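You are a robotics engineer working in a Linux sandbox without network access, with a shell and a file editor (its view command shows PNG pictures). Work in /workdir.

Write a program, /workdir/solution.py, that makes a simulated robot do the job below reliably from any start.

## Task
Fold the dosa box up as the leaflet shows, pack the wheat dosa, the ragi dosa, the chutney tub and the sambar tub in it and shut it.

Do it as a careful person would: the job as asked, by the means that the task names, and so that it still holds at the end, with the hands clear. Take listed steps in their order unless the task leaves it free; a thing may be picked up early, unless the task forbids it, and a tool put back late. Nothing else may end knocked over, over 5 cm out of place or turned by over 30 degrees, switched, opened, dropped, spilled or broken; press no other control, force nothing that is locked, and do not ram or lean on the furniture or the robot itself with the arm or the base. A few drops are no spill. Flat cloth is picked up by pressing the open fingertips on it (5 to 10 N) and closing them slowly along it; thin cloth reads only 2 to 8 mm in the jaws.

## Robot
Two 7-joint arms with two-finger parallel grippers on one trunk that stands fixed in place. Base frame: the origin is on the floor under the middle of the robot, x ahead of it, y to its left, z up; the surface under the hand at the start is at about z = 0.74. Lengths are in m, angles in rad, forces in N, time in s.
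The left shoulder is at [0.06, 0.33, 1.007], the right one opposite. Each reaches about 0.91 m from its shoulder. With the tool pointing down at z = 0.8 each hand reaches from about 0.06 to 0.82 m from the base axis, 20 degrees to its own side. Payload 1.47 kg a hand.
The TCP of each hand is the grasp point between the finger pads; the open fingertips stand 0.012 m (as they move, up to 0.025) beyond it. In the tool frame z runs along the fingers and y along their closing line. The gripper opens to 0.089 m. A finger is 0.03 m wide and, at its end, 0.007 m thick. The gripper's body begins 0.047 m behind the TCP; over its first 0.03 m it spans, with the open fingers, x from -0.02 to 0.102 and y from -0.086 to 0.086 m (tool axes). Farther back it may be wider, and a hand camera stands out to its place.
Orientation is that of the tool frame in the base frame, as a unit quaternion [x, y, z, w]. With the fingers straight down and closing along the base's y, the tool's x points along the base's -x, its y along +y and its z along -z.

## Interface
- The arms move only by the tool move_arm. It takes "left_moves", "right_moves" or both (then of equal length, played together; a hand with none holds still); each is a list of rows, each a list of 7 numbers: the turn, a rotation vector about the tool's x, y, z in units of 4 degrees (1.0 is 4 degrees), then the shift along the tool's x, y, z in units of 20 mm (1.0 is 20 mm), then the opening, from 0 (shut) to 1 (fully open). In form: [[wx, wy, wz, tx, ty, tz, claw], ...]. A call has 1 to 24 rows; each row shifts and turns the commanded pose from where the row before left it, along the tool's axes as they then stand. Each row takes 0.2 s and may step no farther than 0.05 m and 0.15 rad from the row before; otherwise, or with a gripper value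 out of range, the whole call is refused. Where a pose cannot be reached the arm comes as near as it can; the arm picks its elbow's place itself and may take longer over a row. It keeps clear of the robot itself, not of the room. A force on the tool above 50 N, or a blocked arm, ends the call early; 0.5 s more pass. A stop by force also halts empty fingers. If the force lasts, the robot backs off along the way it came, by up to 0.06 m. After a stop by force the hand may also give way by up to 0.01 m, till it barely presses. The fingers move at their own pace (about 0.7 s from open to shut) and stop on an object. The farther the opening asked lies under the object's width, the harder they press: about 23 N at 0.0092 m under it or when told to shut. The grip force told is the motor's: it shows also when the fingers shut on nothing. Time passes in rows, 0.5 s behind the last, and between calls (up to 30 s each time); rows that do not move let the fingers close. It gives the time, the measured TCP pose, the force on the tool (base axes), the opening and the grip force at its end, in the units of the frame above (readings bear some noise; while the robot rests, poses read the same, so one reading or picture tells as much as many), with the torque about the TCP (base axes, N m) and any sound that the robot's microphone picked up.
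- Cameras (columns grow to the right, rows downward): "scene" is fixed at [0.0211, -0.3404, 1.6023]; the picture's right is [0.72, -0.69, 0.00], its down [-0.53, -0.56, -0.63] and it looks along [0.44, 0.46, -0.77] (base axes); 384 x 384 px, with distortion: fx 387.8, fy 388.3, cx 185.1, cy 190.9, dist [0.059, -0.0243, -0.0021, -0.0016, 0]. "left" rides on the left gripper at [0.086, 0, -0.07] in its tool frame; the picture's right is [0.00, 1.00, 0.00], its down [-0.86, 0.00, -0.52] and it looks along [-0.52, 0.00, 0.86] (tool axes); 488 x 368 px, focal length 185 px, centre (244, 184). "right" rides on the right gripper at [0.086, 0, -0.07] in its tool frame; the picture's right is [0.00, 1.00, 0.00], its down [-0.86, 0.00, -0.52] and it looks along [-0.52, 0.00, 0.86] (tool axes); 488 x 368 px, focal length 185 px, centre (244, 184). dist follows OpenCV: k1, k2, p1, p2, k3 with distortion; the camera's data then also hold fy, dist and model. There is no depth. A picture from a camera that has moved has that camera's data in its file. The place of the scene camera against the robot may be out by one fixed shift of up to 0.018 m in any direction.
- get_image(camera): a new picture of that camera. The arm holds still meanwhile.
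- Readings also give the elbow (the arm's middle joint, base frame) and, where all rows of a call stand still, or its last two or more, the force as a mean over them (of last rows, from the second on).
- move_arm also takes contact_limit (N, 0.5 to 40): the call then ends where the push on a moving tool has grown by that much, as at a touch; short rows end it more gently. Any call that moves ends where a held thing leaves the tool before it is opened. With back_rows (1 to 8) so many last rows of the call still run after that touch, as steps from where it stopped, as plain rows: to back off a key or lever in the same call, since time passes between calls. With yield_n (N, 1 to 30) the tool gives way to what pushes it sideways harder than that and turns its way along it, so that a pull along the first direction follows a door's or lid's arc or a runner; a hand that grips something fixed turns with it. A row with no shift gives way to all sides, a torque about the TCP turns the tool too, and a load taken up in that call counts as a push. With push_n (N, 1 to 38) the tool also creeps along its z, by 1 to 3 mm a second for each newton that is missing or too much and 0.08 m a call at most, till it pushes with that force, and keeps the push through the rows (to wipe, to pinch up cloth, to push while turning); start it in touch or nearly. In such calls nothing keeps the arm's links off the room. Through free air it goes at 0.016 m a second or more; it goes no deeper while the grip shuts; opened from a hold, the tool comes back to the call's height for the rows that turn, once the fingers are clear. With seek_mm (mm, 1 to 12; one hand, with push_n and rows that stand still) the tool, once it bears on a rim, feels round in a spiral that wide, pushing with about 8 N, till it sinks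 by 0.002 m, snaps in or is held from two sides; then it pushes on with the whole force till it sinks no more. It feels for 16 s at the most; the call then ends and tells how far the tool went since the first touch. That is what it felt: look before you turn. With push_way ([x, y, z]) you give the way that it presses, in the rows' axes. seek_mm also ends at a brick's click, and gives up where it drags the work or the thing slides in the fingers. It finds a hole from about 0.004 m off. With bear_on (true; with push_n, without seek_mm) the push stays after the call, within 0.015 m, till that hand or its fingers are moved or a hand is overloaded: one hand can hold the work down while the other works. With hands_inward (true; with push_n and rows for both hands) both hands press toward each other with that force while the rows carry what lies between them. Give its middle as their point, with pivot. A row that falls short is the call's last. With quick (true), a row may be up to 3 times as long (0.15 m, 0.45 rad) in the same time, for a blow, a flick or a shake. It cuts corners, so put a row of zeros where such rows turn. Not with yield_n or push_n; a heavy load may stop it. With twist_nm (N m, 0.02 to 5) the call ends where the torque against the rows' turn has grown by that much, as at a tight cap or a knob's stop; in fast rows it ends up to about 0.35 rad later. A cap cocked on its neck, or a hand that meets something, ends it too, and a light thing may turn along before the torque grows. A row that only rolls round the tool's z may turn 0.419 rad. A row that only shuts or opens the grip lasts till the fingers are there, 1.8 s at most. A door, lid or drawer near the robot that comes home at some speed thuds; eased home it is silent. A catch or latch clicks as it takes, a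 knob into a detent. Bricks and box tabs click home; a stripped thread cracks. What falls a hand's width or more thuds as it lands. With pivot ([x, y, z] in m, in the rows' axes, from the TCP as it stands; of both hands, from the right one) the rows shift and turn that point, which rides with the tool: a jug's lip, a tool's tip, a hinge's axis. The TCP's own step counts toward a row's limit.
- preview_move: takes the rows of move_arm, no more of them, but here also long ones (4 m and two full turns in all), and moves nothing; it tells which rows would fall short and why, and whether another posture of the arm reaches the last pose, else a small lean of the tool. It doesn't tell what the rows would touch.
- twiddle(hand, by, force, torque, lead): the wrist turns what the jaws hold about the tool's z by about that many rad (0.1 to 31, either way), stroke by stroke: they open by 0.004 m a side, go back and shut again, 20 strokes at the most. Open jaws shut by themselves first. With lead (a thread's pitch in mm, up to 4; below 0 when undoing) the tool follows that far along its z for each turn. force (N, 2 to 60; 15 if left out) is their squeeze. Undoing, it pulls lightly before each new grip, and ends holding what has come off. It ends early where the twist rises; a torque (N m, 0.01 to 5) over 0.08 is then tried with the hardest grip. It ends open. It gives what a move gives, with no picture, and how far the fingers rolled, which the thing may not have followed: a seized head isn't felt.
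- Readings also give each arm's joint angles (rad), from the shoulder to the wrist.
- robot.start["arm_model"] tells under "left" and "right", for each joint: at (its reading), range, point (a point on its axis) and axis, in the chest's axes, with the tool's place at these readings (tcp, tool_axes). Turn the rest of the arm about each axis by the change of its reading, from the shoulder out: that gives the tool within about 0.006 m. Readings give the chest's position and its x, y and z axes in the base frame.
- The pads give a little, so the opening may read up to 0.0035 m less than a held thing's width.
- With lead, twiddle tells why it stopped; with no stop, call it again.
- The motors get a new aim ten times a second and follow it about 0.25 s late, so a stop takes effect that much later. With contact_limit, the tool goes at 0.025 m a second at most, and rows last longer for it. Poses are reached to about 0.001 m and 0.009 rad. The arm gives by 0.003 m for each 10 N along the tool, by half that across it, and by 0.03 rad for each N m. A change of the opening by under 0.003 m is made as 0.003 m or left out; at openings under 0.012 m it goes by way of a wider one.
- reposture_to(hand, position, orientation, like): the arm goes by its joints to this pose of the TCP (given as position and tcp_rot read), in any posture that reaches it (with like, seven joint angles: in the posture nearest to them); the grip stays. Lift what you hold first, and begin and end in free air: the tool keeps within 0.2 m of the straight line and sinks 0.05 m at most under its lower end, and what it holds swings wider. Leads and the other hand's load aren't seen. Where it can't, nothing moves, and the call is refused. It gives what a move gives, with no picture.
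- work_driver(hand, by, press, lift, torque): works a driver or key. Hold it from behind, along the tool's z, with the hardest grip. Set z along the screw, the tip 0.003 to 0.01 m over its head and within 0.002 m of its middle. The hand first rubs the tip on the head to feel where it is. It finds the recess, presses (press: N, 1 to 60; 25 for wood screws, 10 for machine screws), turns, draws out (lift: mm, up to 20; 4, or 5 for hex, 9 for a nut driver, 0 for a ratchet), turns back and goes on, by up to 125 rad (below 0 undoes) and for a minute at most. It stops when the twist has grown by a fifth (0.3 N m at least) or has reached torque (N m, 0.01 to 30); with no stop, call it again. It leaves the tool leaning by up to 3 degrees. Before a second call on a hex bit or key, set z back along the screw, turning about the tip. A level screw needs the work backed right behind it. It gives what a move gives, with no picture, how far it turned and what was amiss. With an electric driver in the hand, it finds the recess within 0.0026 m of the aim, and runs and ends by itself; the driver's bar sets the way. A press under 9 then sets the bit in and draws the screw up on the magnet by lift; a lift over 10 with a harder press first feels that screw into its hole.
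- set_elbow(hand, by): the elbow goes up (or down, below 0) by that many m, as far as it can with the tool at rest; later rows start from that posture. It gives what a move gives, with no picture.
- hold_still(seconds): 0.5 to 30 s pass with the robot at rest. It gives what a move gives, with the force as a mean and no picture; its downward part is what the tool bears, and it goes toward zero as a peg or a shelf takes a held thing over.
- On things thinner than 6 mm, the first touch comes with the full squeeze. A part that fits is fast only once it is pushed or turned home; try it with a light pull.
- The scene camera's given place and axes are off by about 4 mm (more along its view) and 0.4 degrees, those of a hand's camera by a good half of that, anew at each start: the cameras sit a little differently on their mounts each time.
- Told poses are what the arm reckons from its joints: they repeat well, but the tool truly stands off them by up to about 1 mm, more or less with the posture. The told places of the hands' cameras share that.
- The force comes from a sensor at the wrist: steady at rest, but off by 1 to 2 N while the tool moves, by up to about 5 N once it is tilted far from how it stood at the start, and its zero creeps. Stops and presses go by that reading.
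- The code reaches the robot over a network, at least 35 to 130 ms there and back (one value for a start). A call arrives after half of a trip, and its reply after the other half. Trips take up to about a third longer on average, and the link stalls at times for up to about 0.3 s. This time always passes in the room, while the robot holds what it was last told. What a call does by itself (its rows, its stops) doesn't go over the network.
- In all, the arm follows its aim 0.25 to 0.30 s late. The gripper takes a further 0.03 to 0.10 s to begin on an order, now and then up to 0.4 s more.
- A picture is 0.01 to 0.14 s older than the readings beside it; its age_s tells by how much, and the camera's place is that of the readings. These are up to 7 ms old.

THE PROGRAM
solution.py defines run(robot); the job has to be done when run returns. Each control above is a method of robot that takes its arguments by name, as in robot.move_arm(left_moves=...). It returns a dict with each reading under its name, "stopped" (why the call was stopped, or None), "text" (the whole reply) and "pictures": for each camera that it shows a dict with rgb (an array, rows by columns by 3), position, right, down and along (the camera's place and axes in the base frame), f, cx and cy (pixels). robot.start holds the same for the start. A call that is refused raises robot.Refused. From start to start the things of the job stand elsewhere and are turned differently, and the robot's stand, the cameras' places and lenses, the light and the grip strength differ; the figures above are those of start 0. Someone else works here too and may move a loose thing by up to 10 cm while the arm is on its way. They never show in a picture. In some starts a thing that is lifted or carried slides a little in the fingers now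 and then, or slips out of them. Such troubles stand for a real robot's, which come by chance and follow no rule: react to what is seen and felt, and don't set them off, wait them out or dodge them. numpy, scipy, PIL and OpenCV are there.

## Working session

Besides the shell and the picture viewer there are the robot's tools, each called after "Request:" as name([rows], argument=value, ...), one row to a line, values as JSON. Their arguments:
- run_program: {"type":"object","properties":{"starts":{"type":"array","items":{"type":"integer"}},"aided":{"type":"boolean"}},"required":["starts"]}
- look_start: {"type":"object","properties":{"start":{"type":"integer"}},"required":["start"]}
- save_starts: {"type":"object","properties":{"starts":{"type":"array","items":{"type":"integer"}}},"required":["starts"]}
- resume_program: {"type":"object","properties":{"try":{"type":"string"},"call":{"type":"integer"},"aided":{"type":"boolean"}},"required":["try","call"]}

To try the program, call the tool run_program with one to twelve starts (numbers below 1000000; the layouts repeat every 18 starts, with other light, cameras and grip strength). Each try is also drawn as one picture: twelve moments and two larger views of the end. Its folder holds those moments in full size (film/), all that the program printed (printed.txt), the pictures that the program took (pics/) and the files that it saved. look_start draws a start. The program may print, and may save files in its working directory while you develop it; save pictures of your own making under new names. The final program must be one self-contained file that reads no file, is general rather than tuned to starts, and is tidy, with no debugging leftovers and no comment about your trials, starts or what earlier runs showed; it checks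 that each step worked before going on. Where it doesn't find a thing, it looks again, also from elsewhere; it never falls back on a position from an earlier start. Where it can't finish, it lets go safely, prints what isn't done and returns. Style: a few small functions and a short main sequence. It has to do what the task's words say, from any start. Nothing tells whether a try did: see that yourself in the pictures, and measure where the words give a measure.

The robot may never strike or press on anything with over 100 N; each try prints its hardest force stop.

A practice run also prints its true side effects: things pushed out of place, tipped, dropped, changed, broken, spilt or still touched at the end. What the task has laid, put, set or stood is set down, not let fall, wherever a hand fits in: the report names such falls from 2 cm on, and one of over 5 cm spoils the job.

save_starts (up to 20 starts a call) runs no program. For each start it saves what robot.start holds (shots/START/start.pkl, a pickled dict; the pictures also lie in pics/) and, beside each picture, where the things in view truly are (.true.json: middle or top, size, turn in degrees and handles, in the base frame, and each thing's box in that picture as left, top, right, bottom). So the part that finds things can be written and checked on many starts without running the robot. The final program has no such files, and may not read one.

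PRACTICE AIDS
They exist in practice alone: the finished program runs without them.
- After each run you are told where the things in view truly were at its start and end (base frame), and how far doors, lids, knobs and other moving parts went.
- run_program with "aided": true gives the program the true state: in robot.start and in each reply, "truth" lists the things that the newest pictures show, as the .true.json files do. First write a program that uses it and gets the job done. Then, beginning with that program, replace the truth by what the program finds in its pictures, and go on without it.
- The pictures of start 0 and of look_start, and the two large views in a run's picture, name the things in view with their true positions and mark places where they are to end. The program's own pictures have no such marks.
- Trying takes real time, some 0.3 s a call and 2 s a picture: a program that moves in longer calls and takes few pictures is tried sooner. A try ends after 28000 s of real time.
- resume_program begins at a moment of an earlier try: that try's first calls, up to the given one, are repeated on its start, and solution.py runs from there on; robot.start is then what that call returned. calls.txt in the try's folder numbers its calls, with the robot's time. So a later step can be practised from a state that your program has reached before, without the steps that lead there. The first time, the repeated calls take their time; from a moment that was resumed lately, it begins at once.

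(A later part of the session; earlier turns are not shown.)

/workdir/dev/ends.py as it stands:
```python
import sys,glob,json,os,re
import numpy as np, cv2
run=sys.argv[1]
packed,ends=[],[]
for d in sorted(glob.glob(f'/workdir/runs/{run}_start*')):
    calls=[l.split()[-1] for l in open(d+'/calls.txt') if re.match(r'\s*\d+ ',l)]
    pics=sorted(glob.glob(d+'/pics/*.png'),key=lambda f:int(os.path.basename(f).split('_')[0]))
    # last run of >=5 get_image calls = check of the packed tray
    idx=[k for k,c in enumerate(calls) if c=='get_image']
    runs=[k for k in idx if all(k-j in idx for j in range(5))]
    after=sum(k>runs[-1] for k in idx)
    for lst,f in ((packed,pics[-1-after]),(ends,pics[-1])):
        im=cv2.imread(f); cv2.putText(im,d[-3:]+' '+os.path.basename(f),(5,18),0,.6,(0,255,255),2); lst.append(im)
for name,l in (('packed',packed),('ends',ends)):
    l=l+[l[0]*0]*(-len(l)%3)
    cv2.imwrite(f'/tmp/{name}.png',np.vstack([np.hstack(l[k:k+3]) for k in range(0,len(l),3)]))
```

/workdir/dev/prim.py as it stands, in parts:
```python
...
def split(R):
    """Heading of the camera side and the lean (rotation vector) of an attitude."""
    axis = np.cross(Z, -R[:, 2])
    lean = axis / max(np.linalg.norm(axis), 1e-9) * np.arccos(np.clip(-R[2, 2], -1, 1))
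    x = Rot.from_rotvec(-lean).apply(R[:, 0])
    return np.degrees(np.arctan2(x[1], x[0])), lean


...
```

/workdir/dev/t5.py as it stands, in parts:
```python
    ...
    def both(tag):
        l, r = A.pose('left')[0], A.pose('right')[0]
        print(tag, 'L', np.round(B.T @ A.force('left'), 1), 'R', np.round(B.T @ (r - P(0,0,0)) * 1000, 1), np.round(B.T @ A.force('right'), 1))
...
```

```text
truly, parts that move: dosa box left side turns from 90 (shut) to 0 (open) degrees: 0 at the start, 0 to 150 on the way, 90 at the end; dosa box left front ear turns from 90 (shut) to 0 (open) degrees: -0 at the start, -41.9 to 148 on the way, 89.6 at the end; dosa box front wall turns from 90 (shut) to 0 (open) degrees: -0 at the start, -0 to 90.6 on the way, 89.4 at the end; dosa box left back ear turns from 90 (shut) to 0 (open) degrees: 0 at the start, -41.9 to 143.3 on the way, 89.4 at the end; dosa box wall top turns from 90 (shut) to 0 (open) degrees: -0 at the start, -0 to 97.5 on the way, 89.4 at the end; dosa box back wall turns from 90 (shut) to 0 (open) degrees: -0 at the start, -0.4 to 90.5 on the way, 87.4 at the end; dosa box inner wall turns from 90 (shut) to 0 (open) degrees: -0 at the start, -0 to 109.9 on the way, 89.8 at the end; dosa box right side turns from 90 (shut) to 0 (open) degrees: 0 at the start, 0 to 144.5 on the way, 90.1 at the end
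The box is folded, packed and shut.

start 524: the program ran to its end; ended at 805 s after 449 calls; force stops 0; side effects: none; picture: runs/072_start524/film.png
truly, at the start (base frame, m): dosa box middle [0.449, 0.197, 0.741], turned -123.0 degrees; wheat dosa middle [0.581, -0.2, 0.765], turned 70.0 degrees; dosa box inside top [0.45, 0.196, 0.743], turned -123.0 degrees; ragi dosa middle [0.517, -0.173, 0.765], turned 65.0 degrees; chutney tub middle [0.413, -0.179, 0.767], turned 67.0 degrees; sambar tub middle [0.447, -0.096, 0.767], turned 67.0 degrees; dosa box right side middle [0.381, 0.091, 0.741], turned to 0.0 degrees (shut 90.0, open 0.0); dosa box front wall middle [0.356, 0.257, 0.741], turned to -0.0 degrees (shut 90.0, open 0.0); dosa box back wall middle [0.542, 0.137, 0.741], turned to -0.0 degrees (shut 90.0, open 0.0); dosa box wall top middle [0.333, 0.272, 0.741], turned to -0.0 degrees (shut 90.0, open 0.0); dosa box right front ear middle [0.286, 0.152, 0.741], turned to -0.0 degrees (shut 90.0, open 0.0); dosa box left side middle [0.517, 0.302, 0.741], turned to 0.0 degrees (shut 90.0, open 0.0); dosa box right back ear middle [0.474, 0.031, 0.741], turned to 0.0 degrees (shut 90.0, open 0.0); dosa box inner wall middle [0.31, 0.286, 0.741], turned to -0.0 degrees (shut 90.0, open 0.0); parts board middle [0.495, -0.164, 0.745], turned 67.0 degrees; dosa box left front ear middle [0.423, 0.363, 0.741], turned to -0.0 degrees (shut 90.0, open 0.0)
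truly, at the end (base frame, m): dosa box wall top middle [0.292, 0.157, 0.79], turned to 89.3 degrees (shut 90.0, open 0.0); dosa box lid middle [0.376, 0.193, 0.787], turned to 94.0 degrees (shut 90.0, open 0.0); dosa box lid flap middle [0.3, 0.161, 0.766], turned to 85.7 degrees (shut 90.0, open 0.0); dosa box inner wall middle [0.296, 0.159, 0.766], turned to 89.9 degrees (shut 90.0, open 0.0); dosa box front wall middle [0.289, 0.156, 0.766], turned to 89.4 degrees (shut 90.0, open 0.0); dosa box right lid wing middle [0.411, 0.102, 0.769], turned to 88.5 degrees (shut 90.0, open 0.0); dosa box left lid wing middle [0.335, 0.281, 0.769], turned to 89.8 degrees (shut 90.0, open 0.0); dosa box right side middle [0.409, 0.097, 0.766], turned to 90.0 degrees (shut 90.0, open 0.0); dosa box left side middle [0.329, 0.284, 0.766], turned to 89.8 degrees (shut 90.0, open 0.0); dosa box back wall middle [0.45, 0.224, 0.766], turned to 87.4 degrees (shut 90.0, open 0.0); parts board middle [0.495, -0.164, 0.745], turned 67.0 degrees
truly, parts that move: dosa box right side turns from 90 (shut) to 0 (open) degrees: 0 at the start, 0 to 147.8 on the way, 90 at the end; dosa box front wall turns from 90 (shut) to 0 (open) degrees: -0 at the start, -0 to 90.6 on the way, 89.4 at the end; dosa box back wall turns from 90 (shut) to 0 (open) degrees: -0 at the start, -0.2 to 90.5 on the way, 87.4 at the end; dosa box wall top turns from 90 (shut) to 0 (open) degrees: -0 at the start, -0 to 97.6 on the way, 89.3 at the end; dosa box right front ear turns from 90 (shut) to 0 (open) degrees: -0 at the start, -32.6 to 149.6 on the way, 89.6 at the end; dosa box left side turns from 90 (shut) to 0 (open) degrees: 0 at the start, 0 to 146.4 on the way, 89.8 at the end; dosa box right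 back ear turns from 90 (shut) to 0 (open) degrees: 0 at the start, -32.6 to 144.3 on the way, 89.4 at the end; dosa box inner wall turns from 90 (shut) to 0 (open) degrees: -0 at the start, -0 to 109.3 on the way, 89.9 at the end
The box is folded, packed and shut.

start 525: the program ran to its end; ended at 881 s after 466 calls; force stops 0; side effects: none; picture: runs/072_start525/film.png
truly, at the start (base frame, m): dosa box middle [0.475, 0.211, 0.741], turned -91.0 degrees; wheat dosa middle [0.352, -0.209, 0.765], turned -15.0 degrees; dosa box inside top [0.476, 0.211, 0.743], turned -91.0 degrees; ragi dosa middle [0.374, -0.143, 0.765], turned -20.0 degrees; chutney tub middle [0.359, -0.039, 0.767], turned -18.0 degrees; sambar tub middle [0.445, -0.067, 0.767], turned -18.0 degrees; parts board middle [0.381, -0.12, 0.745], turned -18.0 degrees; dosa box right side middle [0.473, 0.085, 0.741], turned to 0.0 degrees (shut 90.0, open 0.0); dosa box front wall middle [0.364, 0.212, 0.741], turned to -0.0 degrees (shut 90.0, open 0.0); dosa box right front ear middle [0.361, 0.086, 0.741], turned to -0.0 degrees (shut 90.0, open 0.0); dosa box wall top middle [0.337, 0.212, 0.741], turned to -0.0 degrees (shut 90.0, open 0.0); dosa box inner wall middle [0.31, 0.212, 0.741], turned to -0.0 degrees (shut 90.0, open 0.0); dosa box back wall middle [0.585, 0.209, 0.741], turned to -0.0 degrees (shut 90.0, open 0.0); dosa box right back ear middle [0.583, 0.084, 0.741], turned to 0.0 degrees (shut 90.0, open 0.0); dosa box left side middle [0.476, 0.336, 0.741], turned to 0.0 degrees (shut 90.0, open 0.0); dosa box left front ear middle [0.364, 0.337, 0.741], turned to -0.0 degrees (shut 90.0, open 0.0)
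truly, at the end (base frame, m): dosa box wall top middle [0.283, 0.155, 0.79], turned to 89.3 degrees (shut 90.0, open 0.0); dosa box lid middle [0.367, 0.189, 0.787], turned to 94.0 degrees (shut 90.0, open 0.0); dosa box lid flap middle [0.29, 0.159, 0.766], turned to 85.7 degrees (shut 90.0, open 0.0); dosa box inner wall middle [0.286, 0.157, 0.766], turned to 89.9 degrees (shut 90.0, open 0.0); dosa box front wall middle [0.28, 0.154, 0.766], turned to 89.4 degrees (shut 90.0, open 0.0); dosa box left lid wing middle [0.329, 0.278, 0.769], turned to 90.0 degrees (shut 90.0, open 0.0); dosa box left side middle [0.323, 0.281, 0.766], turned to 89.6 degrees (shut 90.0, open 0.0); dosa box right side middle [0.398, 0.092, 0.766], turned to 90.1 degrees (shut 90.0, open 0.0); dosa box back wall middle [0.442, 0.219, 0.766], turned to 87.4 degrees (shut 90.0, open 0.0); parts board middle [0.381, -0.12, 0.745], turned -18.0 degrees
truly, parts that move: dosa box right side turns from 90 (shut) to 0 (open) degrees: 0 at the start, 0 to 147.2 on the way, 90.1 at the end; dosa box front wall turns from 90 (shut) to 0 (open) degrees: -0 at the start, -0 to 90.6 on the way, 89.4 at the end; dosa box right front ear turns from 90 (shut) to 0 (open) degrees: -0 at the start, -30 to 146.2 on the way, 89.6 at the end; dosa box wall top turns from 90 (shut) to 0 (open) degrees: -0 at the start, -0 to 97.6 on the way, 89.3 at the end; dosa box inner wall turns from 90 (shut) to 0 (open) degrees: -0 at the start, -0 to 109.2 on the way, 89.9 at the end; dosa box back wall turns from 90 (shut) to 0 (open) degrees: -0 at the start, -0.4 to 90.5 on the way, 87.4 at the end; dosa box right back ear turns from 90 (shut) to 0 (open) degrees: 0 at the start, -29.9 to 151.2 on the way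, 89.4 at the end; dosa box left side turns from 90 (shut) to 0 (open) degrees: 0 at the start, 0 to 148.4 on the way, 89.6 at the end
The box is folded, packed and shut.
```

```bash
cd /workdir && python - <<'E'
import glob,os,cv2,numpy as np
pics=sorted(glob.glob('runs/071_start408/pics/*.png'),key=lambda f:int(os.path.basename(f).split('_')[0]))
k=[i for i,f in enumerate(pics) if int(os.path.basename(f).split('_')[0])>=405][0]
l=[]
for f in pics[k:k+16]:
    im=cv2.resize(cv2.imread(f),(366,276)); cv2.putText(im,os.path.basename(f),(5,18),0,.6,(0,255,255),2); l.append(im)
cv2.imwrite('/tmp/m.png',np.vstack([np.hstack(l[k:k+4]) for k in range(0,16,4)]))
E
```

```text
(no output)
```

View /tmp/m.png

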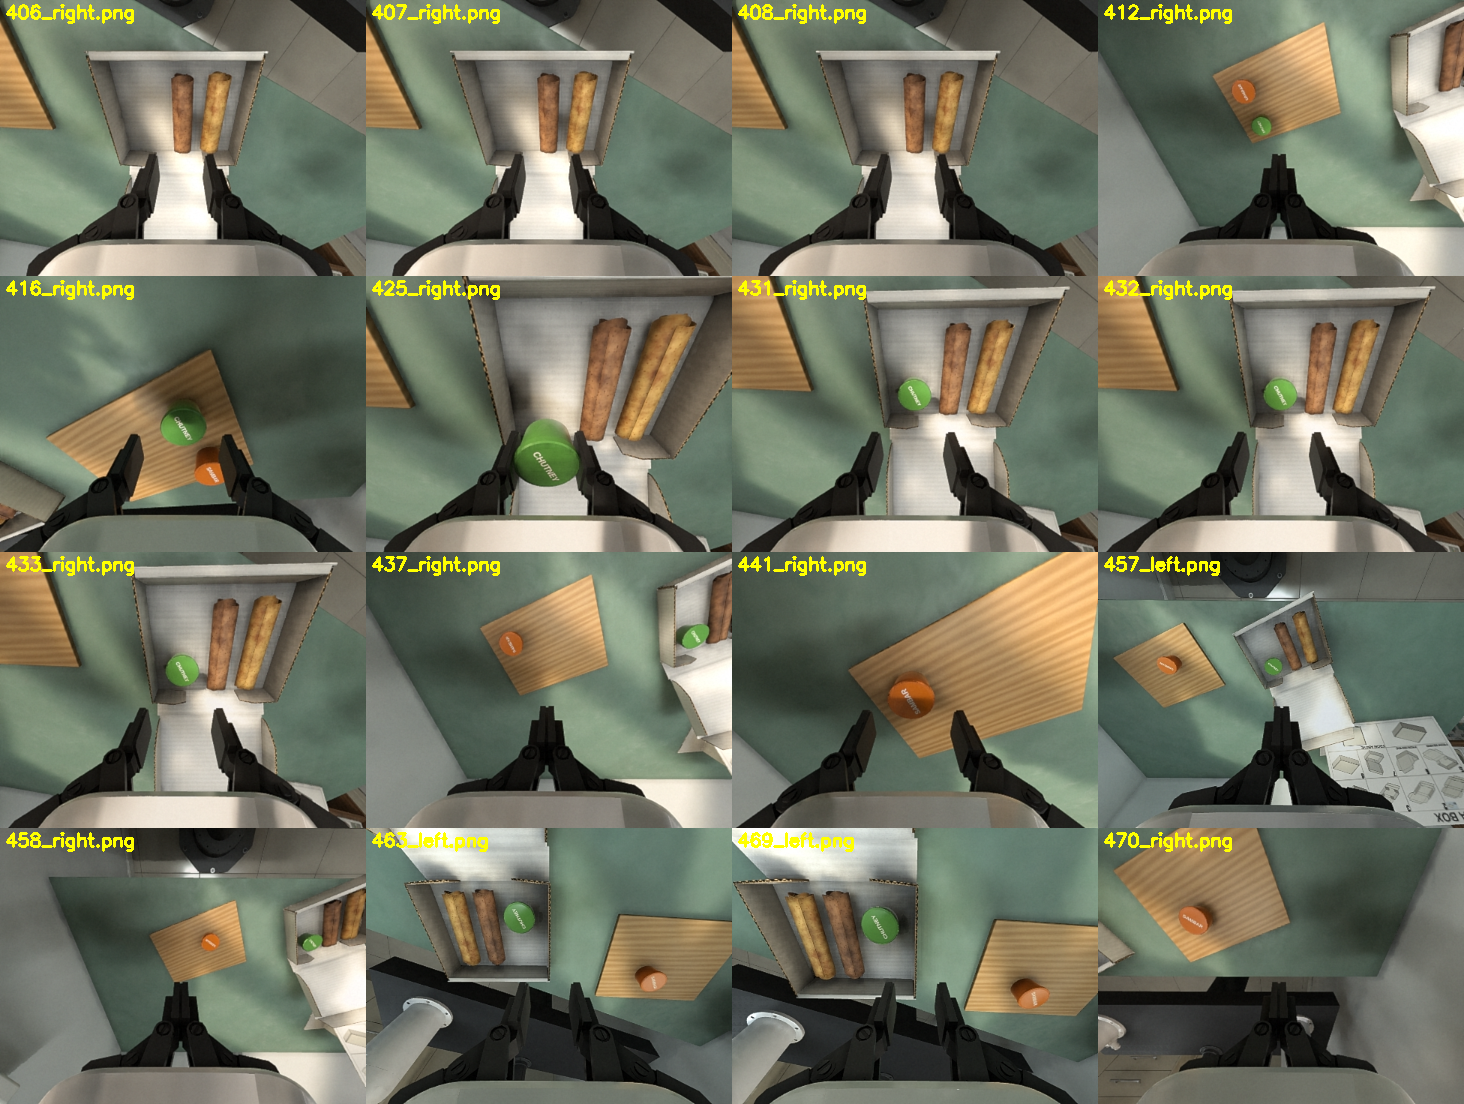

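```bash
cd /workdir && python dev/ends.py 072 && python - <<'E'
import glob,os,cv2,numpy as np
a,b=cv2.imread('/tmp/packed.png'),cv2.imread('/tmp/ends.png')
cv2.imwrite('/tmp/both.png',cv2.resize(np.hstack([a,b]),None,fx=.62,fy=.62,interpolation=cv2.INTER_AREA))
for s,n in ((414,48),(415,72)):
    pics=sorted(glob.glob(f'runs/072_start{s}/pics/*.png'),key=lambda f:int(os.path.basename(f).split('_')[0]))
    l=[]
    for f in pics[-n-12:-12]:
        im=cv2.resize(cv2.imread(f),(220,166),interpolation=cv2.INTER_AREA); cv2.putText(im,os.path.basename(f)[:-4],(3,12),0,.4,(0,255,255),1); l.append(im)
    cv2.imwrite(f'/tmp/s{s}.png',np.vstack([np.hstack(l[k:k+8]) for k in range(0,n,8)]))
E
cmp solution.py runs/072_start525/solution.py && cmp solution.py runs/071_start400/solution.py && echo same; grep -nE "open\(|truth|pickle|import os|start [0-9]|run [0-9]" solution.py
```

```text
same
```

View /tmp/both.png

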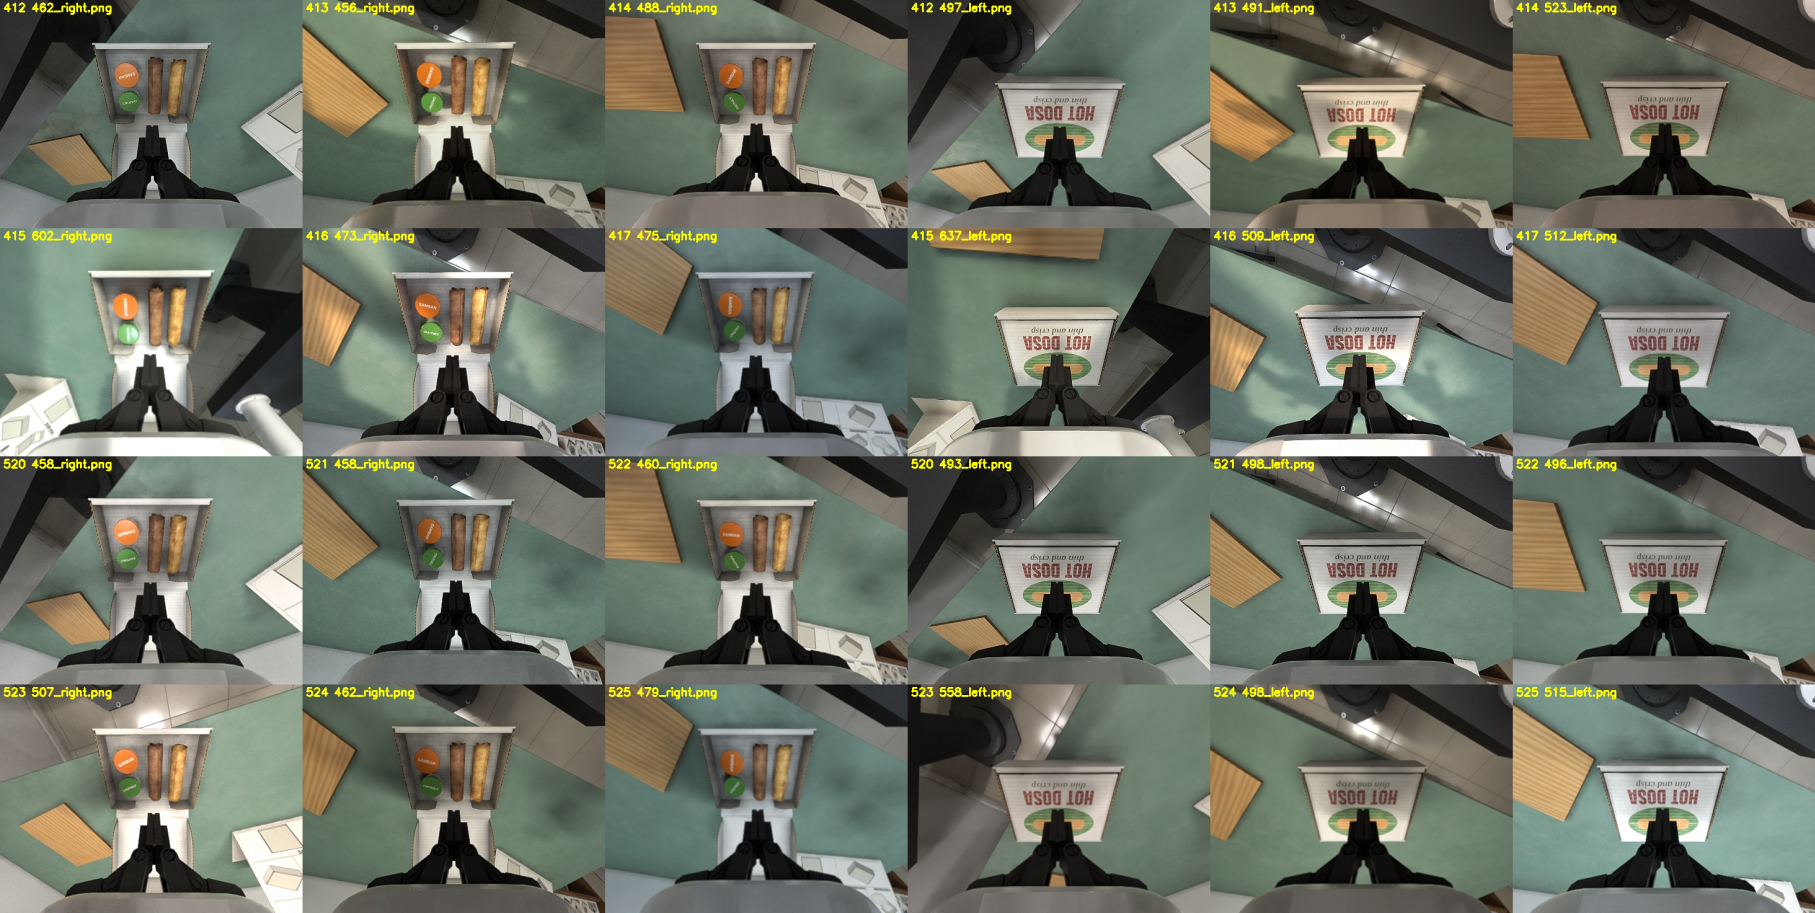

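View /tmp/s414.png

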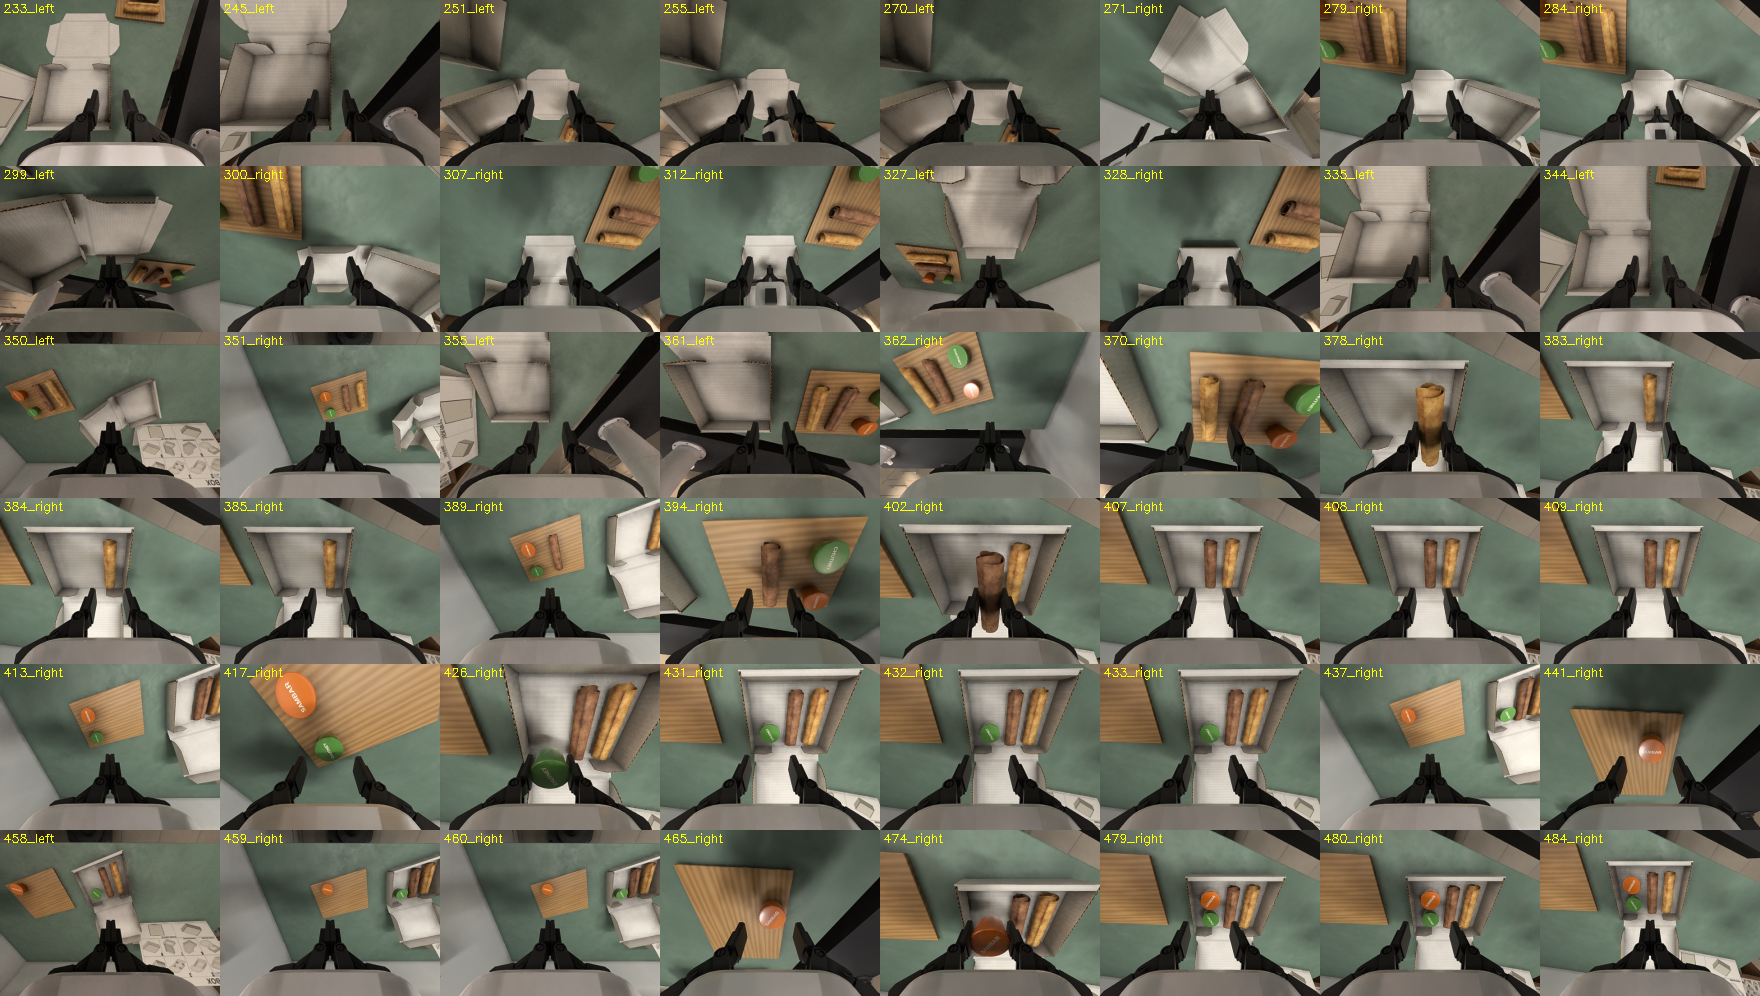

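View /tmp/s415.png

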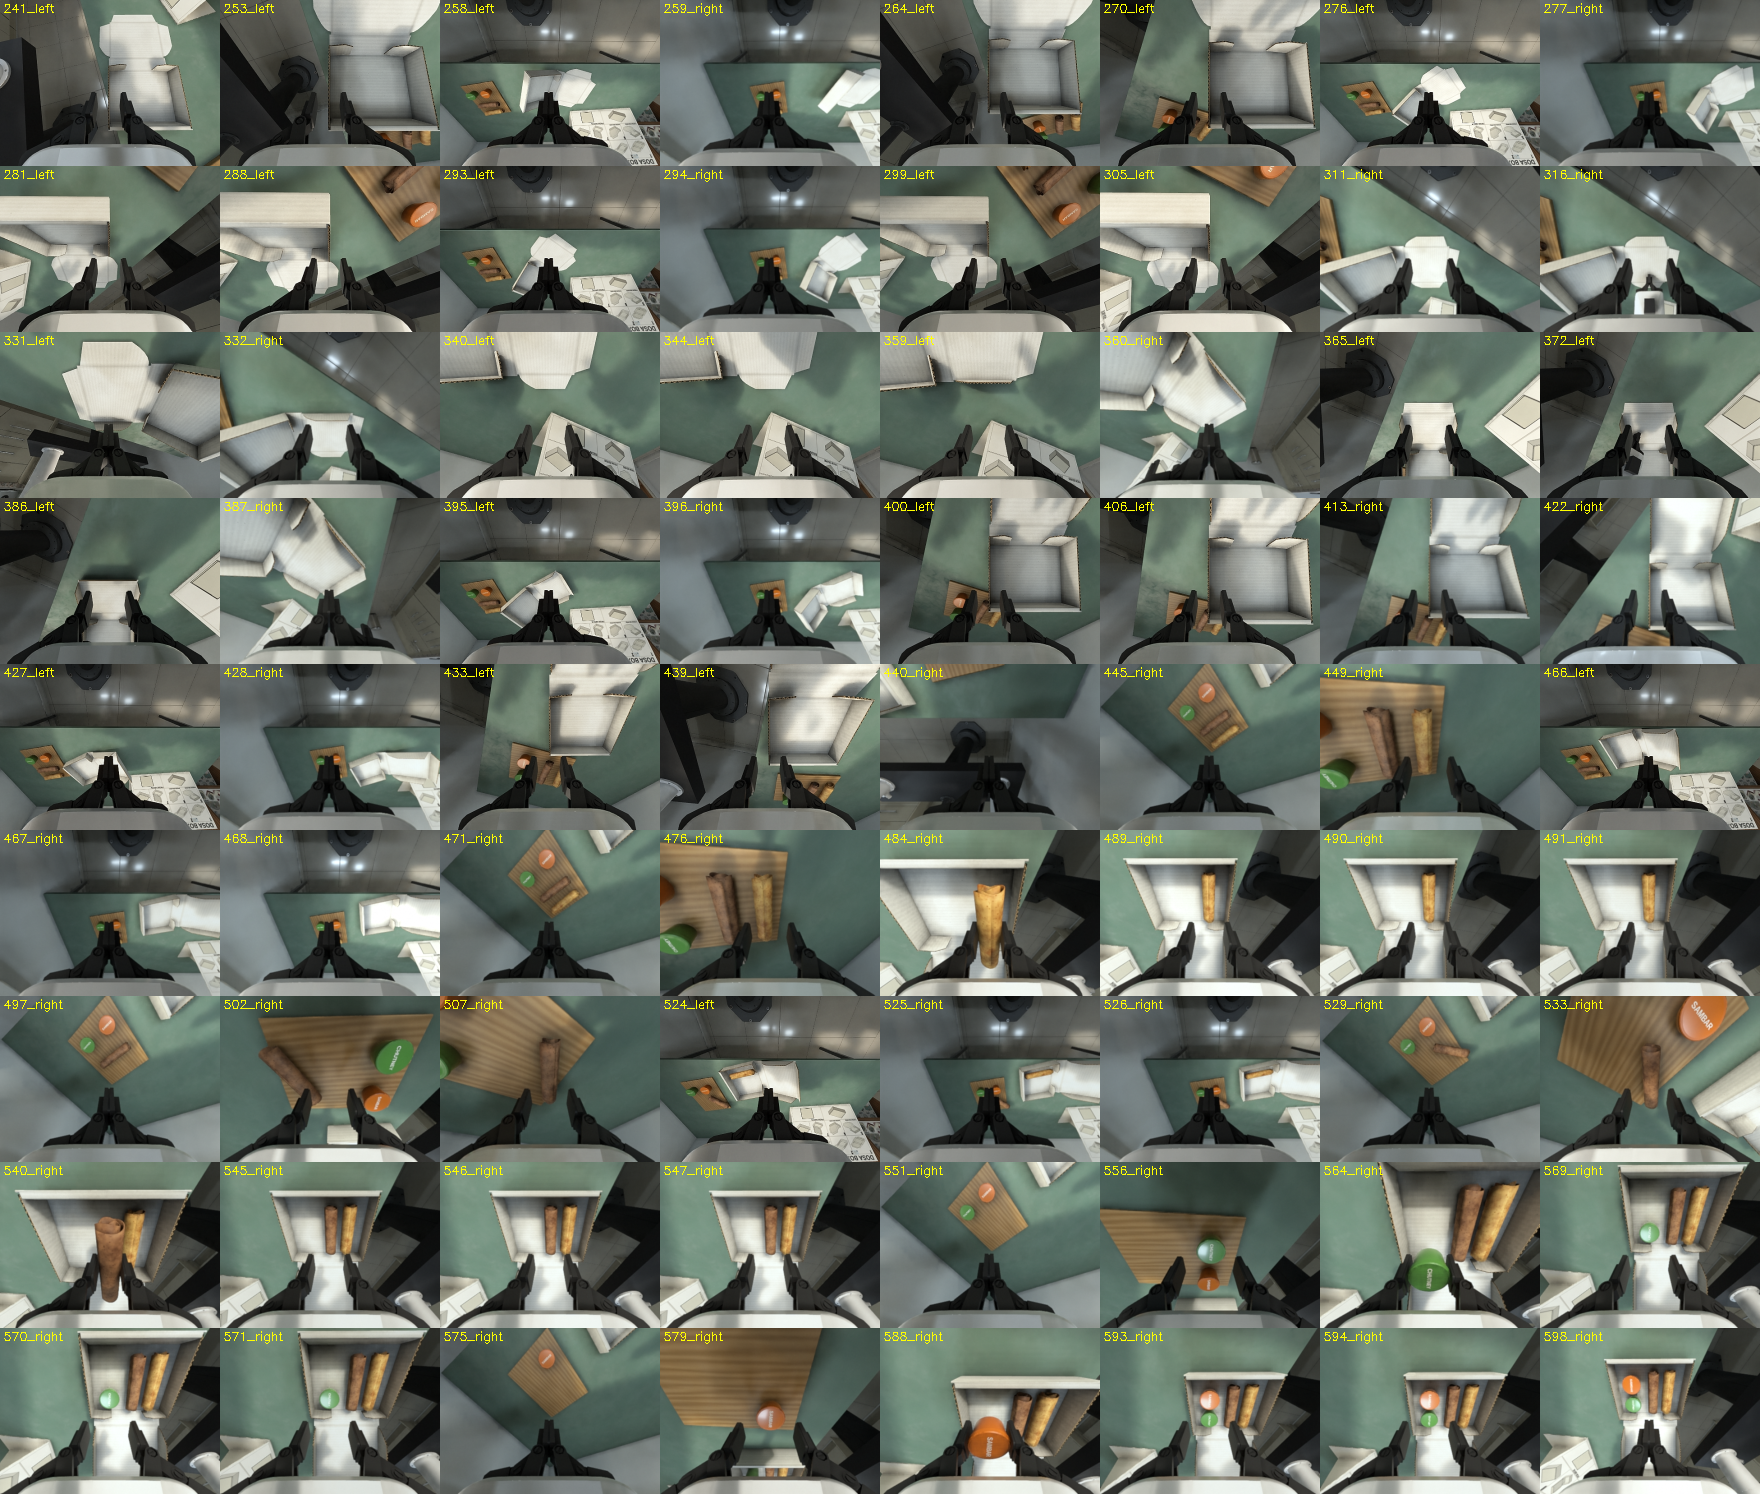

